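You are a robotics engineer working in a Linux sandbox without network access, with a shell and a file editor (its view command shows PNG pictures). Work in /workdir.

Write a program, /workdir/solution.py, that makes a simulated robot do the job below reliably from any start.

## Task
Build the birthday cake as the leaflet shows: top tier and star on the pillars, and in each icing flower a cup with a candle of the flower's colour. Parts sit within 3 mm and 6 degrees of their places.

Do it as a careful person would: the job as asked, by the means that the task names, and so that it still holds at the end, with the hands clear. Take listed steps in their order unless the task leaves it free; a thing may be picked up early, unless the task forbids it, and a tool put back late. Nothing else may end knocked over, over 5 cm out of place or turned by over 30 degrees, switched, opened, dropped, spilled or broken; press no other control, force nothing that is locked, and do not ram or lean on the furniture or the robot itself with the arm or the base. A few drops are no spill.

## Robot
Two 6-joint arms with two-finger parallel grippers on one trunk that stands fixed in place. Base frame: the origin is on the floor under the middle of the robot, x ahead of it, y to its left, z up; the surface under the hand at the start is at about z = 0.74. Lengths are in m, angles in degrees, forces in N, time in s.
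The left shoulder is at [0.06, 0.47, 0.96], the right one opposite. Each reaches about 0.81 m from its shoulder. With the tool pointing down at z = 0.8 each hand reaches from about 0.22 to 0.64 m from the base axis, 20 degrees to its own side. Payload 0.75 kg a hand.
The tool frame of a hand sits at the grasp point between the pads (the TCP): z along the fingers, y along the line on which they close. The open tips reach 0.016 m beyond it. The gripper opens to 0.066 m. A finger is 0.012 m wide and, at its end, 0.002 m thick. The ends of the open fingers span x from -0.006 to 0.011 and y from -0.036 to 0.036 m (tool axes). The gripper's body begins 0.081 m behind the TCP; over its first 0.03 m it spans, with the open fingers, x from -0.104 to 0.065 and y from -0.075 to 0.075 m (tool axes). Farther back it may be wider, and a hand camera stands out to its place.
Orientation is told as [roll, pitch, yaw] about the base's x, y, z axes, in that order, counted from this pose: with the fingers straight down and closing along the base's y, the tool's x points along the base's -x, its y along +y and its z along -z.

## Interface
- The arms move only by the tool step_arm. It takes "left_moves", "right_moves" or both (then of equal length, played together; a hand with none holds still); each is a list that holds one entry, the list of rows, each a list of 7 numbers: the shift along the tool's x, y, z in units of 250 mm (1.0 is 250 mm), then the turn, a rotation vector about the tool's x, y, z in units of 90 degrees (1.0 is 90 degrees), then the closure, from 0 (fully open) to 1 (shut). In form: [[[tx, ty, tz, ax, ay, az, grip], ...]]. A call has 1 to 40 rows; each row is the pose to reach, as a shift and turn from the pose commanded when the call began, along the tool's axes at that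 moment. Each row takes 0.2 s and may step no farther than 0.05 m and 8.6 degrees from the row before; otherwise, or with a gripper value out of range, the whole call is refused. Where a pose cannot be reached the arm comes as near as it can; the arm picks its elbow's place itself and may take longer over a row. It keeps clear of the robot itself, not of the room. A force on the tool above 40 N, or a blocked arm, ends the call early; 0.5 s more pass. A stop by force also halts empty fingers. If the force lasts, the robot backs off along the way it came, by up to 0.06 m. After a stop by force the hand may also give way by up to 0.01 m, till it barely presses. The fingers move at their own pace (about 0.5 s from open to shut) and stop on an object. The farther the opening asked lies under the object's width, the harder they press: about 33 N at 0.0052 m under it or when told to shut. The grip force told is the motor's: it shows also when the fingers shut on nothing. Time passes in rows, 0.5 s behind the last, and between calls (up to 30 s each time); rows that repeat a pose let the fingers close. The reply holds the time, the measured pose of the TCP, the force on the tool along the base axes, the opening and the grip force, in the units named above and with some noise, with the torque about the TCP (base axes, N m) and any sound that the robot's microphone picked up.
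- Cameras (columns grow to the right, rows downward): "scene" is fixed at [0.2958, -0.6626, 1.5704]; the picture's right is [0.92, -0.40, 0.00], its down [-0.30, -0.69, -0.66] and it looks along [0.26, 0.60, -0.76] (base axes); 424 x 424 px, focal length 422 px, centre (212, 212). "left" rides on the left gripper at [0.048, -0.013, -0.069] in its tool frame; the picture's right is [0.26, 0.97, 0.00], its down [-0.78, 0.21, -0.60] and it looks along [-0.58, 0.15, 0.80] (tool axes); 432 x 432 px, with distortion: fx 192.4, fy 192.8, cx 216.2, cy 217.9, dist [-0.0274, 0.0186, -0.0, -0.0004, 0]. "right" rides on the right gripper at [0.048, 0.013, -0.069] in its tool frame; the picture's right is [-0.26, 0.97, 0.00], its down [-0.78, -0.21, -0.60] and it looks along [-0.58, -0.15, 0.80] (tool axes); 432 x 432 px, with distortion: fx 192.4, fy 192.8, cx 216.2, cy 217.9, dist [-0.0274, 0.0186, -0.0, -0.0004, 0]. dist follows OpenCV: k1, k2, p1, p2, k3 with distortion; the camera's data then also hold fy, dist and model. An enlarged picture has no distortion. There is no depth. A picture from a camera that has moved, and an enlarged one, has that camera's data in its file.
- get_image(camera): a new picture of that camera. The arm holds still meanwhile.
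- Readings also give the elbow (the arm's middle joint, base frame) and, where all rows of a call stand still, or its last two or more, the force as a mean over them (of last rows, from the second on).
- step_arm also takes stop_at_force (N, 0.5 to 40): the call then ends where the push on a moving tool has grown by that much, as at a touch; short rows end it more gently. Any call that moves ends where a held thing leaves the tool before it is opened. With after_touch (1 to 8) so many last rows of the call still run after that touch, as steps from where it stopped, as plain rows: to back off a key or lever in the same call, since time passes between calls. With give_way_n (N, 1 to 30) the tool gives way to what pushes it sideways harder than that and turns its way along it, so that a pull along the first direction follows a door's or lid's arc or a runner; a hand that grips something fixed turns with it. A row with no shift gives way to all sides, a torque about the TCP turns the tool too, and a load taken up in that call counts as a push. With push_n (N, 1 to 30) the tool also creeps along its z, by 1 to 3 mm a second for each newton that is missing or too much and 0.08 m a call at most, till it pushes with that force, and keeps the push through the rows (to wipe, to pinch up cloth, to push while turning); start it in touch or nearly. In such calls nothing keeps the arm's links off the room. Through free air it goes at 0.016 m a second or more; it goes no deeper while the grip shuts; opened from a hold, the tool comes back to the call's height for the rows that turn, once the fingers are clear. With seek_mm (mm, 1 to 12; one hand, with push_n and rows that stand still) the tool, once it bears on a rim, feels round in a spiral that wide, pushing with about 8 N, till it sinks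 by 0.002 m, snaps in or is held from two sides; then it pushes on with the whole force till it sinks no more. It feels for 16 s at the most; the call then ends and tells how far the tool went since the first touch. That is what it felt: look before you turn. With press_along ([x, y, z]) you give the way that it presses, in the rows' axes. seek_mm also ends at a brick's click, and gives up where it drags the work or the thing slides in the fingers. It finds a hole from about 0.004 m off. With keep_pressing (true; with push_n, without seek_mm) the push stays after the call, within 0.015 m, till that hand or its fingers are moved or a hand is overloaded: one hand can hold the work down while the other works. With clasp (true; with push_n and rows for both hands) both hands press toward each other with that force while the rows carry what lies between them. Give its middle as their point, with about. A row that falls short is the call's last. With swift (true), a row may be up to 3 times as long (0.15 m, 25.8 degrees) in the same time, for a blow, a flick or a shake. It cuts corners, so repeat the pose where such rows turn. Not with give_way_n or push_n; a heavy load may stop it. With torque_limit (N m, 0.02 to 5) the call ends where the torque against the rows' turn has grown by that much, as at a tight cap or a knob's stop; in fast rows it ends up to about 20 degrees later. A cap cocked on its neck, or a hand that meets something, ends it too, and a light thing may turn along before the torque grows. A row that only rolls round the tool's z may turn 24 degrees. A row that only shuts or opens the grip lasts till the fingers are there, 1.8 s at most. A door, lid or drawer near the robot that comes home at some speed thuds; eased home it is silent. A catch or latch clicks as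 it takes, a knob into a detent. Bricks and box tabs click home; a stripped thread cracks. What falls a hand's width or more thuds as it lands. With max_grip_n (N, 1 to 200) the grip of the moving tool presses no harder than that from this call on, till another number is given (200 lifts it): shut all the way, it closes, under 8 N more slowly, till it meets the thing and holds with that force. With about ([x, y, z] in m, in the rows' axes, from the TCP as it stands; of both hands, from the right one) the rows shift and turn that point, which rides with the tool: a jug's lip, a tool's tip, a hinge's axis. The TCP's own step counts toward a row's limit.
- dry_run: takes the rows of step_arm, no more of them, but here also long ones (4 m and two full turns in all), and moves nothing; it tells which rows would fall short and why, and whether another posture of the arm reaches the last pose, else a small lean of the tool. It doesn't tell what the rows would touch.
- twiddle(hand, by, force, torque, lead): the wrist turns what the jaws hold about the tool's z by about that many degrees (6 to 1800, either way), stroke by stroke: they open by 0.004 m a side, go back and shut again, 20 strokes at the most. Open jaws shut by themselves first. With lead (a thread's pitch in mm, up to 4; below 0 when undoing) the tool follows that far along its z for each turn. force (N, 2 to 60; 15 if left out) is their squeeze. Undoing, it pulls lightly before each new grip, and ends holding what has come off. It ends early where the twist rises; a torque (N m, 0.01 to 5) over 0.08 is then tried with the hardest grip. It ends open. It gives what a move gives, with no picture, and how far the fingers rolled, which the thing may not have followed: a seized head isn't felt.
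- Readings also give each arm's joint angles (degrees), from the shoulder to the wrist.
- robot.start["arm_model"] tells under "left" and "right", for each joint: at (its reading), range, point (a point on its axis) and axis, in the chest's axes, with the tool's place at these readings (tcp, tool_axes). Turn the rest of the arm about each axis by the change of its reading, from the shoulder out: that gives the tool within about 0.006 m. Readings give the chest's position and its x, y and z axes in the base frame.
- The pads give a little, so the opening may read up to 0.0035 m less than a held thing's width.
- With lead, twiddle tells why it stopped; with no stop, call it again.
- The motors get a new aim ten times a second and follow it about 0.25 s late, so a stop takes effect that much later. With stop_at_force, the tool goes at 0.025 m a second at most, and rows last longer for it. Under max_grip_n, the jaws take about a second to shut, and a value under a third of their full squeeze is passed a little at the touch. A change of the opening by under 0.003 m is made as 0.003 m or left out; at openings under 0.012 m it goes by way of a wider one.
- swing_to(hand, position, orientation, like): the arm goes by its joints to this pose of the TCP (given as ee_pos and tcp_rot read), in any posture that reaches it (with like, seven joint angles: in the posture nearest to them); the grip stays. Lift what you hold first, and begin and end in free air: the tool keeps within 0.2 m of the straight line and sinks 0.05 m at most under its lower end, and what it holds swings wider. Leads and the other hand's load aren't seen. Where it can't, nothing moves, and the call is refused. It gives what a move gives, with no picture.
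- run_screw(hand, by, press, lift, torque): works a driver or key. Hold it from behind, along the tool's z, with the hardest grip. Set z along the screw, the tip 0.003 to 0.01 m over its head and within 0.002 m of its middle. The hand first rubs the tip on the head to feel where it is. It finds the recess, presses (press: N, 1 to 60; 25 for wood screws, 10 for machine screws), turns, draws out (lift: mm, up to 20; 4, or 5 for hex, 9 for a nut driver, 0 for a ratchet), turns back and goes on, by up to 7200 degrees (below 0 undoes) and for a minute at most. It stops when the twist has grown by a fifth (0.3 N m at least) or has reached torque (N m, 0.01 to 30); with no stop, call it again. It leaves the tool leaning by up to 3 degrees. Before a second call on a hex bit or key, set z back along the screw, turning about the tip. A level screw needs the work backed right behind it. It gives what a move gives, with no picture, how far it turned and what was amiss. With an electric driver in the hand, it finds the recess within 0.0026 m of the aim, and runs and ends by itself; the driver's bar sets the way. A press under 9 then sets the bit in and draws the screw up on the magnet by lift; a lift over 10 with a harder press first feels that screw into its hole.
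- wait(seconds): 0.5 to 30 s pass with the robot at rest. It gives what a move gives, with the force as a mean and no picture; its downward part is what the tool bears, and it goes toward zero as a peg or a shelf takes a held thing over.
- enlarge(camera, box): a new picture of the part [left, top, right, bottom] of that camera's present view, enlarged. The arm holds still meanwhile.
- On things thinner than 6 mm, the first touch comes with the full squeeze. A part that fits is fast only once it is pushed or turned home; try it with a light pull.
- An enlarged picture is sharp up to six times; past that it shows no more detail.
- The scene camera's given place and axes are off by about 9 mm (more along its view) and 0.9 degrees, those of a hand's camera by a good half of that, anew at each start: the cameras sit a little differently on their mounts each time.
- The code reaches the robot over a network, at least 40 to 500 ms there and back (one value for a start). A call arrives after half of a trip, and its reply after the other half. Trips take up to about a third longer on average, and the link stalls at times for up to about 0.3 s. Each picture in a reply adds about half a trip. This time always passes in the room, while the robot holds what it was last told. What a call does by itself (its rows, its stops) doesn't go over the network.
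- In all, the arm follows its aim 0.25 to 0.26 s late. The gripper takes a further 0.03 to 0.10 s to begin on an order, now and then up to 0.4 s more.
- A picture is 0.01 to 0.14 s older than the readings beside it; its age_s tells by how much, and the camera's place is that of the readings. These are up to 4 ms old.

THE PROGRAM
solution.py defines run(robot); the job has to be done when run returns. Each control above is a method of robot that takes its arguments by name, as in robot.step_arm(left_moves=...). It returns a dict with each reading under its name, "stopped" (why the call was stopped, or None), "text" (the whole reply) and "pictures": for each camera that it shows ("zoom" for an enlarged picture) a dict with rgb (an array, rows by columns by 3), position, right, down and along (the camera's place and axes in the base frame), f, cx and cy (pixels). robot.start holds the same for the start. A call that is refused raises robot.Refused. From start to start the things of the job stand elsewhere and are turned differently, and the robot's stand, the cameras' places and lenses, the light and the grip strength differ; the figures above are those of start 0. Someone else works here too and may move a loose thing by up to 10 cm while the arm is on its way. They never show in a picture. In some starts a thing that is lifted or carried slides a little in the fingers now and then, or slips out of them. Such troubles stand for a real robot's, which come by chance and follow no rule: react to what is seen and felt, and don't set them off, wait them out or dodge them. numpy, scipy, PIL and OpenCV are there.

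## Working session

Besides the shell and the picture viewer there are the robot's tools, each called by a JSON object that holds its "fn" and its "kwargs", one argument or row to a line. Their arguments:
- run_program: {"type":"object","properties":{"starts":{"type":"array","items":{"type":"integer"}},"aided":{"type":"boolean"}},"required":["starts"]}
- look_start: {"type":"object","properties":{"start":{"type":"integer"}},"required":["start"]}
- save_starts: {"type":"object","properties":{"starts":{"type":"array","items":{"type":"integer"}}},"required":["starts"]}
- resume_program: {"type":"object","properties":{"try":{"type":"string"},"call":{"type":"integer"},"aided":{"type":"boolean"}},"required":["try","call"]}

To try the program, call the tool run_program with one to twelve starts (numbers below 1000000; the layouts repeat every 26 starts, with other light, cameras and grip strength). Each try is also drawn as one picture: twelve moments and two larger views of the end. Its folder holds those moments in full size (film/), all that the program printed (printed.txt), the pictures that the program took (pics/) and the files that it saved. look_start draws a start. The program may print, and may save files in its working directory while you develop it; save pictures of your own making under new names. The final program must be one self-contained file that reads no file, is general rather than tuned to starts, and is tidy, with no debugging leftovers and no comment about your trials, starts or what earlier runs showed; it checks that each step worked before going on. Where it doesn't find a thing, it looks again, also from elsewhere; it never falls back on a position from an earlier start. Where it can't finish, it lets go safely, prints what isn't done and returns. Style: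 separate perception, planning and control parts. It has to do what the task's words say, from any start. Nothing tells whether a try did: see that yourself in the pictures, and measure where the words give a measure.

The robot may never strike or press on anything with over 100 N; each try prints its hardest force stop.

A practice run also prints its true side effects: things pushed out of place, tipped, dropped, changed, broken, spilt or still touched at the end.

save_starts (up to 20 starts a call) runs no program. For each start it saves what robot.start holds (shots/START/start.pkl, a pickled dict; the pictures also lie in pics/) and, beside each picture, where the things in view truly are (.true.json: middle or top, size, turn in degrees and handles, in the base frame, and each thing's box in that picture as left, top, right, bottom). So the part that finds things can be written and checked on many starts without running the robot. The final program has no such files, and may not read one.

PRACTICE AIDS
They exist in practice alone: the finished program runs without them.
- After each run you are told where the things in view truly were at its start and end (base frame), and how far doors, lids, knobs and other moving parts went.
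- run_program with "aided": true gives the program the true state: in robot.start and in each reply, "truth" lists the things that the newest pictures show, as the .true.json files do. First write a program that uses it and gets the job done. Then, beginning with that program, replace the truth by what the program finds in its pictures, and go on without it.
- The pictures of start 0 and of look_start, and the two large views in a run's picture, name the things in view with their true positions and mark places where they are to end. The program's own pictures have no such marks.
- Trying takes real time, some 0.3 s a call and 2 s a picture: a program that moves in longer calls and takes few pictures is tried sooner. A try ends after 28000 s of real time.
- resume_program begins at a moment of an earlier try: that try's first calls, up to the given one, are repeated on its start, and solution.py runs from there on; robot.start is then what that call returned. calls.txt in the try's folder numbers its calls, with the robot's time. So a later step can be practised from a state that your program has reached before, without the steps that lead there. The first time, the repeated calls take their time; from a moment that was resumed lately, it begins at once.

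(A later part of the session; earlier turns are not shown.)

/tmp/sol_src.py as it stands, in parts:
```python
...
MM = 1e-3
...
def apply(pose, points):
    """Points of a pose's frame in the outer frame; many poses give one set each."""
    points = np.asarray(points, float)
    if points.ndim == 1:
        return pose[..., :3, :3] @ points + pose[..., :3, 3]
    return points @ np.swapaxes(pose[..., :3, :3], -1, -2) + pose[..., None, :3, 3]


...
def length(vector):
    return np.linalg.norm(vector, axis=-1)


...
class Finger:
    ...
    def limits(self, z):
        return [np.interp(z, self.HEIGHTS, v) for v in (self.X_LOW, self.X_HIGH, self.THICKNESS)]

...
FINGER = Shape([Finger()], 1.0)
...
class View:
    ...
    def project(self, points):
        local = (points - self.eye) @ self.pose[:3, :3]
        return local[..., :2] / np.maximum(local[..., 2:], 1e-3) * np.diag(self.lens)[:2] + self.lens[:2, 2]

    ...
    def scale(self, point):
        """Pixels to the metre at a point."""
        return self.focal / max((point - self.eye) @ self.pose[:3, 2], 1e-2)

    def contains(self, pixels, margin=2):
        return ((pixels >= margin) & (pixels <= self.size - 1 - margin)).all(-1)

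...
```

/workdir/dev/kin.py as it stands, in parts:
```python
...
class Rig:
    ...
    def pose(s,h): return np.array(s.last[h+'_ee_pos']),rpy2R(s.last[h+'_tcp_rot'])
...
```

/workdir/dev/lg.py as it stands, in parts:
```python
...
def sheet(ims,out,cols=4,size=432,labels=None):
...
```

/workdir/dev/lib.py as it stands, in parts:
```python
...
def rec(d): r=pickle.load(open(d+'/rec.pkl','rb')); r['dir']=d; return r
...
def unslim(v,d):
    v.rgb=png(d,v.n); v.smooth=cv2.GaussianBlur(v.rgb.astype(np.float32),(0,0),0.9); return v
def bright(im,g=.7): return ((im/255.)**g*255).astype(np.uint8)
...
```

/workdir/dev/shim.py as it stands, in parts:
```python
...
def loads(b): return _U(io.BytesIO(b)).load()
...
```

View /workdir/pics/o.png

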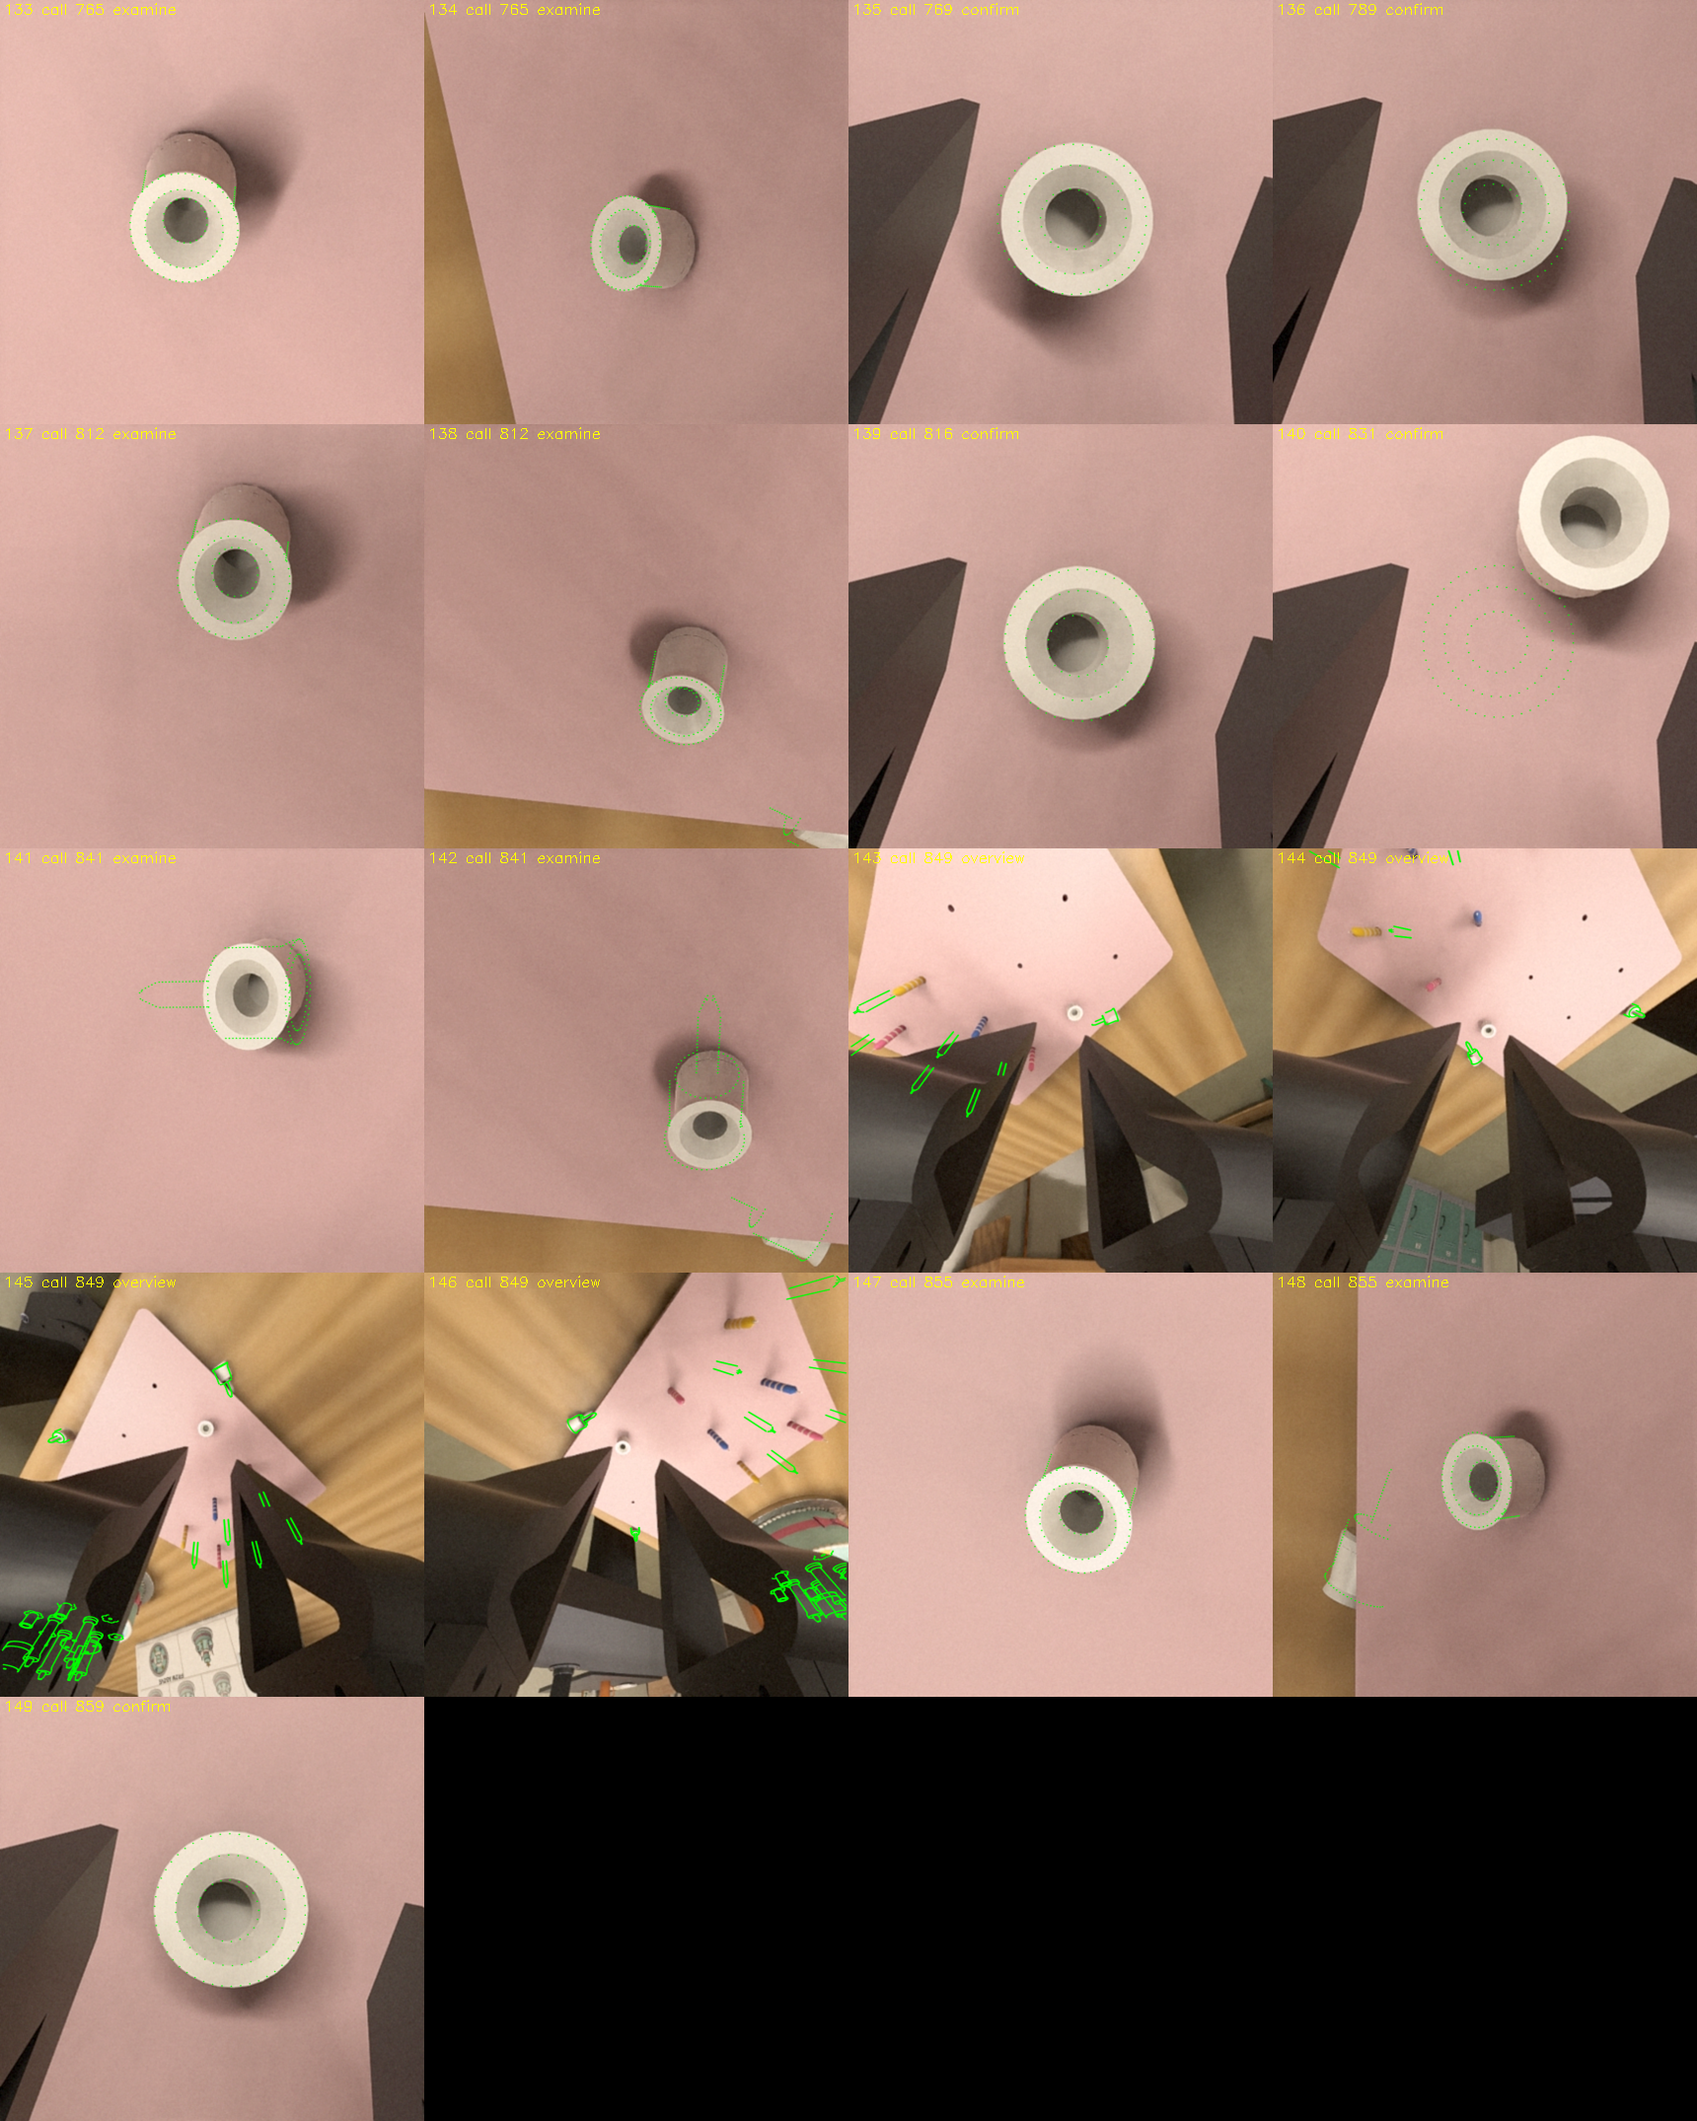

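```bash
cd /workdir/dev; sed -n 95,206p ../src/a_geometry.py; cat ../src/c_fitting.py
```

```text
    return np.linalg.norm(vector, axis=-1)


def unit(vector):
    return vector / np.maximum(length(vector), 1e-12)[..., None]


def lean_of(pose):
    """Angle between a pose's z axis and the vertical."""
    return np.arccos(np.clip(pose[..., 2, 2], -1, 1))


def first_answer(answers):
    """The first of the answers that is not empty, or None."""
    return next(filter(None, answers), None)


def combinations(*ranges):
    """Every combination of the given values, as one flat array for each."""
    return [a.ravel() for a in np.meshgrid(*ranges, indexing="ij")]


TOOL_DOWN = make_pose(np.diag([-1.0, 1.0, -1.0]))


def tool_attitude(heading, tilt, spin=0.0):
    """The tool pointing down, tilted towards a heading, then spun about its own axis."""
    return turn(Z, heading) @ turn(Y, -np.asarray(tilt)) @ TOOL_DOWN @ turn(Z, spin)


class Kinematics:
    """One arm: its nominal chain, and the errors by which the true arm differs from it."""

    UPPER_ARM = np.array([0.05955, 0.0, 0.3])
    FOREARM, WRIST_TO_TCP = 0.3, 0.1998
    LOW = np.array([-170, -95, 20, -150, 12, -170]) * DEG
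    HIGH = np.array([170, 69, 170, 150, 122, 170]) * DEG
    # Expected size of the errors: joint offsets, pose of the arm's base, pose of the camera.
    SPREAD = np.r_[[2 * DEG] * 6, [3 * MM] * 3, [0.4 * DEG] * 3, [3.5 * MM] * 3, [0.5 * DEG] * 3]

    def __init__(self, hand):
        side = 1 if hand == "left" else -1
        self.signs = np.array([-side, 1, 1, -side, 1, -side])
        self.shoulder = np.array([0.06, 0.47 * side, 0.96])
        axes = [[0.2555 * side, -0.7756, -0.5773], [0.9668, 0.2048 * side, 0.1527 * side],
                [0.0, -0.5971, 0.8021]]
        self.mount = make_pose(Rotation.from_matrix(axes).as_matrix(),
                               [0.0478, -0.0127 * side, -0.0694])
        self.errors = np.zeros(18)

    def links(self, q):
        """Nominal elbow point, wrist point and tool pose at joint readings q."""
        q = np.moveaxis(np.asarray(q), -1, 0)
        elbow = shift(self.shoulder) @ turn(Z, q[0]) @ turn(Y, q[1]) @ shift(self.UPPER_ARM)
        wrist = elbow @ turn(Y, q[2]) @ shift(self.FOREARM * Z)
        tool = wrist @ turn(Z, q[3]) @ turn(Y, q[4]) @ turn(Z, q[5]) @ shift(self.WRIST_TO_TCP * Z)
        return elbow[..., :3, 3], wrist[..., :3, 3], tool

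    def nominal(self, q):
        return self.links(q)[2]

    def nominal_joints(self, tool):
        """Joint readings for nominal tool poses; NaN beyond the arm's length."""
        wrist = apply(tool, -self.WRIST_TO_TCP * Z) - self.shoulder
        upper, offset = length(self.UPPER_ARM), np.arctan2(self.UPPER_ARM[0], self.UPPER_ARM[2])
        cosine = (length(wrist) ** 2 - upper ** 2 - self.FOREARM ** 2) / (2 * upper * self.FOREARM)
        bend = np.arccos(np.where(np.abs(cosine) <= 1, cosine, np.nan))
        pitch = (np.arctan2(length(wrist[..., :2]), wrist[..., 2])
                 - np.arctan2(self.FOREARM * np.sin(bend), upper + self.FOREARM * np.cos(bend)))
        rest = turn(Y, -pitch - bend) @ turn(Z, -bearing(wrist)) @ tool
        return np.stack([bearing(wrist), pitch - offset, bend + offset, bearing(rest[..., :3, 2]),
                         lean_of(rest), np.arctan2(rest[..., 2, 1], -rest[..., 2, 0])], -1)

    def base(self):
        return shift(self.shoulder) @ twist(self.errors[6:12]) @ shift(-self.shoulder)

    def tool(self, q):
        """True tool pose at joint readings q."""
        return self.base() @ self.nominal(q + self.errors[:6])

    def eye(self):
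        """True pose of the camera in the tool frame."""
        return self.mount @ twist(self.errors[12:])

    def joints(self, tool):
        """Joint readings that give true tool poses; NaN outside the working ranges."""
        q = self.nominal_joints(inverse(self.base()) @ tool) - self.errors[:6]
        return np.where(self.allows(q)[..., None], q, np.nan)

    def allows(self, q):
        housing_at_forearm = (q[..., 4] > 98 * DEG) & (np.abs(q[..., 5]) > 105 * DEG)
        return ((q >= self.LOW) & (q <= self.HIGH)).all(-1) & ~housing_at_forearm

    def friction(self, q):
        """Lower and upper edge of the band in which each joint rests beside its aim."""
        elbow, wrist, tool = self.links(q)
        outward, forearm = apply(turn(Z, q[..., 0]), X), unit(wrist - elbow)
        weight = ((7.4 * (elbow - self.shoulder) + 12.3 * (wrist - self.shoulder)) * outward).sum(-1)
        per_weight = np.multiply.outer(weight, [0, 1, 0, 0, 0, 0])
        roll = np.multiply.outer(np.cross(forearm, tool[..., :3, 2])[..., 2], [0, 0, 0, -0.4, 0, 0])
        middle = np.array([0, 0.17, 0.28, 0, 0.03, 0]) + 0.17 * per_weight + roll
        half = np.array([0.13, 0.25, 0.45, 0.17, 0.25, 0.2]) + 0.12 * per_weight
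        return np.stack([middle - half, middle + half]) * DEG

    def read(self, angles, tool):
        """Joints from a reading: the told angles, sharpened by the told pose of the tool."""
        q = np.radians(np.array(angles)[[0, 1, 3, 4, 5, 6]]) * self.signs
        around = self.nominal(q + np.vstack([np.zeros(6), np.eye(6) * 1e-5]))
        scale = np.repeat([1 / 0.08e-3, 1 / 0.6e-3], 3)
        system = np.vstack([(difference(around[1:], around[0]) / 1e-5 * scale).T, np.eye(6) / 0.6e-3])
        wanted = np.r_[difference(tool, around[0]) * scale, np.zeros(6)]
        return q + np.linalg.lstsq(system, wanted, rcond=None)[0]


# ======================================================================================
# Perception: pictures, and fitting models to their edges
# ======================================================================================

class View:
    """A picture, freed of distortion, with the true pose of its camera."""

    def __init__(self, picture, pose, station=None, occluders=()):
        self.pose, self.station, self.occluders = pose, station, list(occluders)
        self.balance = np.ones(3)    # gains that take out the camera's colour cast
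        self.lens = np.array([[picture["f"], 0, picture["cx"] - 0.5],
                              [0, picture.get("fy", picture["f"]), picture["cy"] - 0.5], [0, 0, 1]])
        self.focal, self.rgb = picture["f"], np.ascontiguousarray(picture["rgb"])
        if picture.get("dist") is not None:
            self.rgb = cv2.undistort(self.rgb, self.lens, np.asarray(picture["dist"], float))
        self.size = np.array(self.rgb.shape[1::-1])
        self.smooth = cv2.GaussianBlur(self.rgb.astype(np.float32), (0, 0), 0.9)

    @property
    def eye(self):
        return self.pose[:3, 3]

    def project(self, points):
        local = (points - self.eye) @ self.pose[:3, :3]
        return local[..., :2] / np.maximum(local[..., 2:], 1e-3) * np.diag(self.lens)[:2] + self.lens[:2, 2]

    def slopes(self, points):
        """Change of the pixel of each point with its position (2 x 3 for each)."""
        local = (points - self.eye) @ self.pose[:3, :3]
        right, down, along = self.pose[:3, :3].T
        depth = np.maximum(local[:, 2:], 1e-3)
        rows = [right - along * local[:, :1] / depth, down - along * local[:, 1:2] / depth]
        return np.stack(rows, 1) * self.focal / depth[:, None]

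    def scale(self, point):
        """Pixels to the metre at a point."""
        return self.focal / max((point - self.eye) @ self.pose[:3, 2], 1e-2)

    def contains(self, pixels, margin=2):
        return ((pixels >= margin) & (pixels <= self.size - 1 - margin)).all(-1)

    def lookup(self, image, pixels):
        """Values of an image at pixels (rows x columns x 2); zero outside."""
        pixels = np.clip(pixels, -9, 9999).astype(np.float32)
        return cv2.remap(image, pixels[..., 0], pixels[..., 1], cv2.INTER_LINEAR)

    def covered_by(self, things):
        """Mask of the pixels within the outlines of things."""
        mask = np.zeros(self.rgb.shape[:2], np.uint8)
        for thing in things:
            points = apply(thing.pose, thing.shape.corners)
            points = points[(points - self.eye) @ self.pose[:3, 2] > 5 * MM]
            if len(points) > 2:
                cv2.fillConvexPoly(mask, cv2.convexHull(self.project(points).astype(np.int32)), 1)
        return cv2.dilate(mask, np.ones((7, 7), np.uint8)) > 0

    def edge_field(self):
        """Thin edges of the picture, each as its strength times (cos, sin) of twice its normal."""
        light = self.smooth.mean(2, keepdims=True) + 12
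        gx, gy = (contrast(cv2.Sobel(self.smooth, cv2.CV_32F, dx, 1 - dx, scale=1 / 8), light)
                  for dx in (1, 0))
        doubled = np.dstack([(gx * gx - gy * gy).sum(2), 2 * (gx * gy).sum(2)])
        steepness, normal = np.sqrt(length(doubled)), bearing(doubled) / 2
        step = np.dstack([np.cos(normal), np.sin(normal)])
        grid = np.dstack(np.meshgrid(*map(np.arange, self.size)))
        ahead, behind = (self.lookup(steepness, grid + s * step) for s in (1, -1))
        crest = (steepness >= ahead) & (steepness > behind)
        return (unit(doubled) * (crest * edge_strength(steepness))[..., None]).astype(np.float32)


def contrast(change, light):
    """A change of colour relative to the light there; hue counts more than brightness."""
    grey = change.mean(-1, keepdims=True)
    return (2.5 * change - 1.9 * grey) / light


def edge_strength(steepness):
    return steepness ** 2 / (steepness ** 2 + 0.03 ** 2)


RAY_STEPS = np.r_[np.geomspace(0.7, 18, 26), np.arange(20, 160, 2.2)] * MM


def visible_edges(thing, view, scenery):
    """Edge points of a thing that a view should show, with their pixels and normals there."""
    points, along = thing.shape.edges(apply(inverse(thing.pose), view.eye))
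    points, along = apply(thing.pose, points), along @ thing.pose[:3, :3].T
    pixels = view.project(points)
    keep = view.contains(pixels) & (points[:, 2] > TABLE_Z - 2 * MM)
    points, along, pixels = points[keep], along[keep], pixels[keep]
    steps = np.minimum(RAY_STEPS, 0.8 * length(view.eye - points)[:, None])
    rays = points[:, None] + unit(view.eye - points)[:, None] * steps[..., None]
    keep = clearance([thing], rays, 0.0).min(1) > -0.15 * MM
    others = [t for t in [*scenery, *view.occluders] if t is not thing]
    keep[keep] = clearance(others, rays[keep], 0.0).min(1) > -0.6 * MM
    points, along, pixels = points[keep], along[keep], pixels[keep]
    slopes = view.slopes(points)
    direction = (slopes @ along[..., None])[..., 0]
    weights = np.clip(length(direction) * length(view.eye - points) / view.focal, 0, 1)
    normals = unit(direction)[:, ::-1] * [1, -1]
    return points, pixels, normals, slopes, weights


def edges_across(view, pixels, normals, reach):
    """Offsets and strengths of the picture's edges along the normal through each pixel."""
    offsets = np.arange(-reach - 2, reach + 3)
    line = pixels[:, None] + normals[:, None] * offsets[:, None]
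    side = 1.2 * (normals[:, ::-1] * [1, -1])[:, None]
    colours = sum(view.lookup(view.smooth, line + s * side) for s in (-1, 0, 1)) / 3
    light = cv2.blur(colours.mean(2), (5, 1), borderType=cv2.BORDER_REPLICATE)[:, 1:-1] + 12
    change = length(contrast(colours[:, 2:] - colours[:, :-2], 2.0))
    before, here, after = change[:, :-2], change[:, 1:-1], change[:, 2:]
    crest = (here >= before) & (here > after) & view.contains(line[:, 2:-2], 4)
    fine = (after - before) / np.maximum(2 * (2 * here - before - after), 1e-6)
    return offsets[2:-2] + fine * crest, crest * edge_strength(here / light[:, 1:-1])


class Guess:
    """A thing whose pose is to be fitted, and how far it may plausibly lie from that pose."""

    def __init__(self, thing, position, angle, axes=np.eye(3), pivot=None):
        self.thing, self.expected = thing, thing.pose.copy()
        self.pivot = thing.shape.centre if pivot is None else apply(inverse(thing.pose), pivot)
        spread = np.r_[np.broadcast_to(position, 3) * MM, np.broadcast_to(angle, 3) * DEG]
        frame = np.kron(np.eye(2), axes)
        self.stiffness = frame @ np.diag(spread ** -2.0) @ frame.T
        self.score, self.seen, self.information = 0.0, 0, np.zeros((6, 6))

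    def departure(self):
        at = shift(self.pivot)
        return difference(self.thing.pose @ at, self.expected @ at)

    def doubt(self, point):
        """How far the fit leaves a point of the thing undetermined sideways."""
        lever = np.c_[np.eye(3), -np.cross(np.eye(3), self.thing.pose[:3, :3] @ (point - self.pivot))][:2]
        return np.sqrt(np.linalg.eigvalsh(lever @ np.linalg.inv(self.information + self.stiffness) @ lever.T).max())


def refine(guesses, views, scenery, tolerance=1.2 * MM, drift=0.05 * DEG):
    """Moves the guessed things until their edges lie on the edges of the pictures.

    The camera of each station may turn by about the drift (one for all, or one each); the poses
    that the cameras settle at are returned. A guess then holds the share of its visible edge
    points that were met (score), their number (seen) and what they tell.
    """
    stations = list({view.station: None for view in views})
    first, size = 6 * len(guesses), 6 * len(guesses) + 3 * len(stations)
    given, turned = [view.pose for view in views], np.zeros((len(stations), 3))
    for width in tolerance * np.array([1.0, 0.6, 0.35, 0.15, 0.0]):
        blocks = []
        for (g, guess), view in itertools.product(enumerate(guesses), views):
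            points, pixels, normals, slopes, weights = visible_edges(guess.thing, view, scenery)
            if len(points) < 5:
                continue
            scale = view.scale(points.mean(0))
            finest = max(0.7, 0.15 * MM * scale)
            spread = max(width * scale, finest)
            offsets, strengths = edges_across(view, pixels, normals, int(2.5 * spread) + 2)
            push = (normals[:, None] @ slopes)[:, 0]
            rows = np.zeros((len(points), size))
            pivot = apply(guess.thing.pose, guess.pivot)
            rows[:, 6 * g:6 * g + 6] = np.c_[push, np.cross(points - pivot, push)]
            s = first + 3 * stations.index(view.station)
            rows[:, s:s + 3] = -np.cross(points - view.eye, push)
            blocks.append((g, rows, offsets, strengths, weights, spread, finest))
        prior = np.diag(np.r_[np.zeros(first), np.repeat(np.broadcast_to(drift, len(stations)), 3) ** -2])
        for g, guess in enumerate(guesses):
            prior[6 * g:6 * g + 6, 6 * g:6 * g + 6] = guess.stiffness
        away = np.concatenate([guess.departure() for guess in guesses] + [turned.ravel()])
        step = np.zeros(size)
        for _ in range(5):
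            system, wanted, tally = np.zeros((size, size)), np.zeros(size), np.zeros((len(guesses), 2))
            for g, rows, offsets, strengths, weights, spread, finest in blocks:
                misses = offsets - (rows @ step)[:, None]
                pulls = strengths * np.exp(-0.5 * (misses / spread) ** 2)
                total = pulls.sum(1) + 1e-9
                trust = weights * total / (total + 0.15) / (2 * finest) ** 2
                system += rows.T @ (rows * trust[:, None])
                wanted += rows.T @ (trust * (pulls * offsets).sum(1) / total)
                met = (strengths * (np.abs(misses) < 1.6 * finest)).max(1)
                tally[g] += weights @ np.minimum(met / 0.35, 1), weights.sum()
            step = np.linalg.solve(system + prior, wanted - prior @ away)
        turned += step[first:].reshape(-1, 3)
        for g, guess in enumerate(guesses):
            own = slice(6 * g, 6 * g + 6)
            guess.thing.pose = nudged(guess.thing.pose, step[own], apply(guess.thing.pose, guess.pivot))
            guess.score, guess.seen = tally[g, 0] / (tally[g, 1] + 5), tally[g, 1]
            guess.information = system[own, own]
        for view, pose in zip(views, given):
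            view.pose = nudged(pose, np.r_[0, 0, 0, turned[stations.index(view.station)]])
    settled = [view.pose for view in views]
    for view, pose in zip(views, given):
        view.pose = pose
    return settled


def overlays(shape, poses, offsets, view, scenery, blur):
    """How many edge points overlay a picture's edges, for each pose shifted by each offset, and how many show."""
    width = max(1.0, blur * view.scale(apply(poses[0], shape.centre)))
    field = cv2.GaussianBlur(view.edge_field(), (0, 0), width) * width * 2.5
    votes, shown = np.zeros((len(poses), len(offsets))), np.zeros((len(poses), 1))
    for index, pose in enumerate(poses):
        _, pixels, normals, slopes, weights = visible_edges(Thing("", shape, pose), view, scenery)
        some = slice(None, None, 1 + len(pixels) // 130)
        if len(pixels):
            found = view.lookup(field, pixels[some, None] + np.swapaxes(slopes[some] @ offsets.T, 1, 2))
            angle = 2 * bearing(normals[some])[:, None]
            overlay = np.minimum(found[..., 0] * np.cos(angle) + found[..., 1] * np.sin(angle), 0.8)
            votes[index], shown[index] = weights[some] @ overlay * some.step, weights.sum()
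    return votes, shown


def best_matches(shape, poses, offsets, views, scenery, blur, count=3):
    """The poses, each shifted by one of the offsets, whose edges best overlay the pictures."""
    votes, shown = map(sum, zip(*(overlays(shape, poses, offsets, view, scenery, blur) for view in views)))
    shares = votes / (shown + 5)
    return [shift(offsets[shares[index].argmax()]) @ poses[index] for index in np.argsort(-shares.max(1))[:count]]
```

```bash
cd /workdir/dev; cat > t86.py <<'E'
from lib import *
ims=[];lab=[]
for d in sorted(glob.glob('/workdir/runs/046_*')):
    r=rec(d); M=[(n,loads(b)) for n,t,b in r['marks'] if t=='view']
    for hand in('left','right'):
        for n,(tag,v,things) in M:
            if tag!='confirm' or v.station[0]!=hand: continue
            F=[t for t in v.occluders if t.name=='finger' and length(t.pose[:3,3]-v.eye)<.11]
            tips=[apply(f.pose,np.array([[0,0,16],[8.5,0,16],[8.5,2,16],[0,2,16]])*MM) for f in F]
            px=[v.project(t) for t in tips]
            if all(v.contains(p,20).all() for p in px) and length(tips[0][0]-tips[1][0])<.03:
                unslim(v,d); k=v.scale(tips[0][0])*MM; row=[]
                for f,p in zip(F,px):
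                    c=p.mean(0); s=20/k
                    A=np.array([[s,0,130-s*c[0]],[0,s,130-s*c[1]]]); im=cv2.warpAffine(bright(v.rgb,.5),A,(260,260),flags=cv2.INTER_CUBIC)
                    for z in(16,10,4):
                        lo,hi,th=FINGER.solids[0].limits(z*MM)
                        q=v.project(apply(f.pose,np.array([[lo,0,z*MM],[hi,0,z*MM],[hi,th,z*MM],[lo,th,z*MM]])))@A[:,:2].T+A[:,2]
                        cv2.polylines(im,[np.rint(q).astype(np.int32)],True,(0,255,0) if z==16 else (0,120,255),1,cv2.LINE_AA)
                    ims.append(im); lab.append(f'{d[-4:]} {hand} {n}')
                break
sheet(ims,'/workdir/pics/o.png',8,230,lab)
E
python3 t86.py
```

```text
(no output)
```

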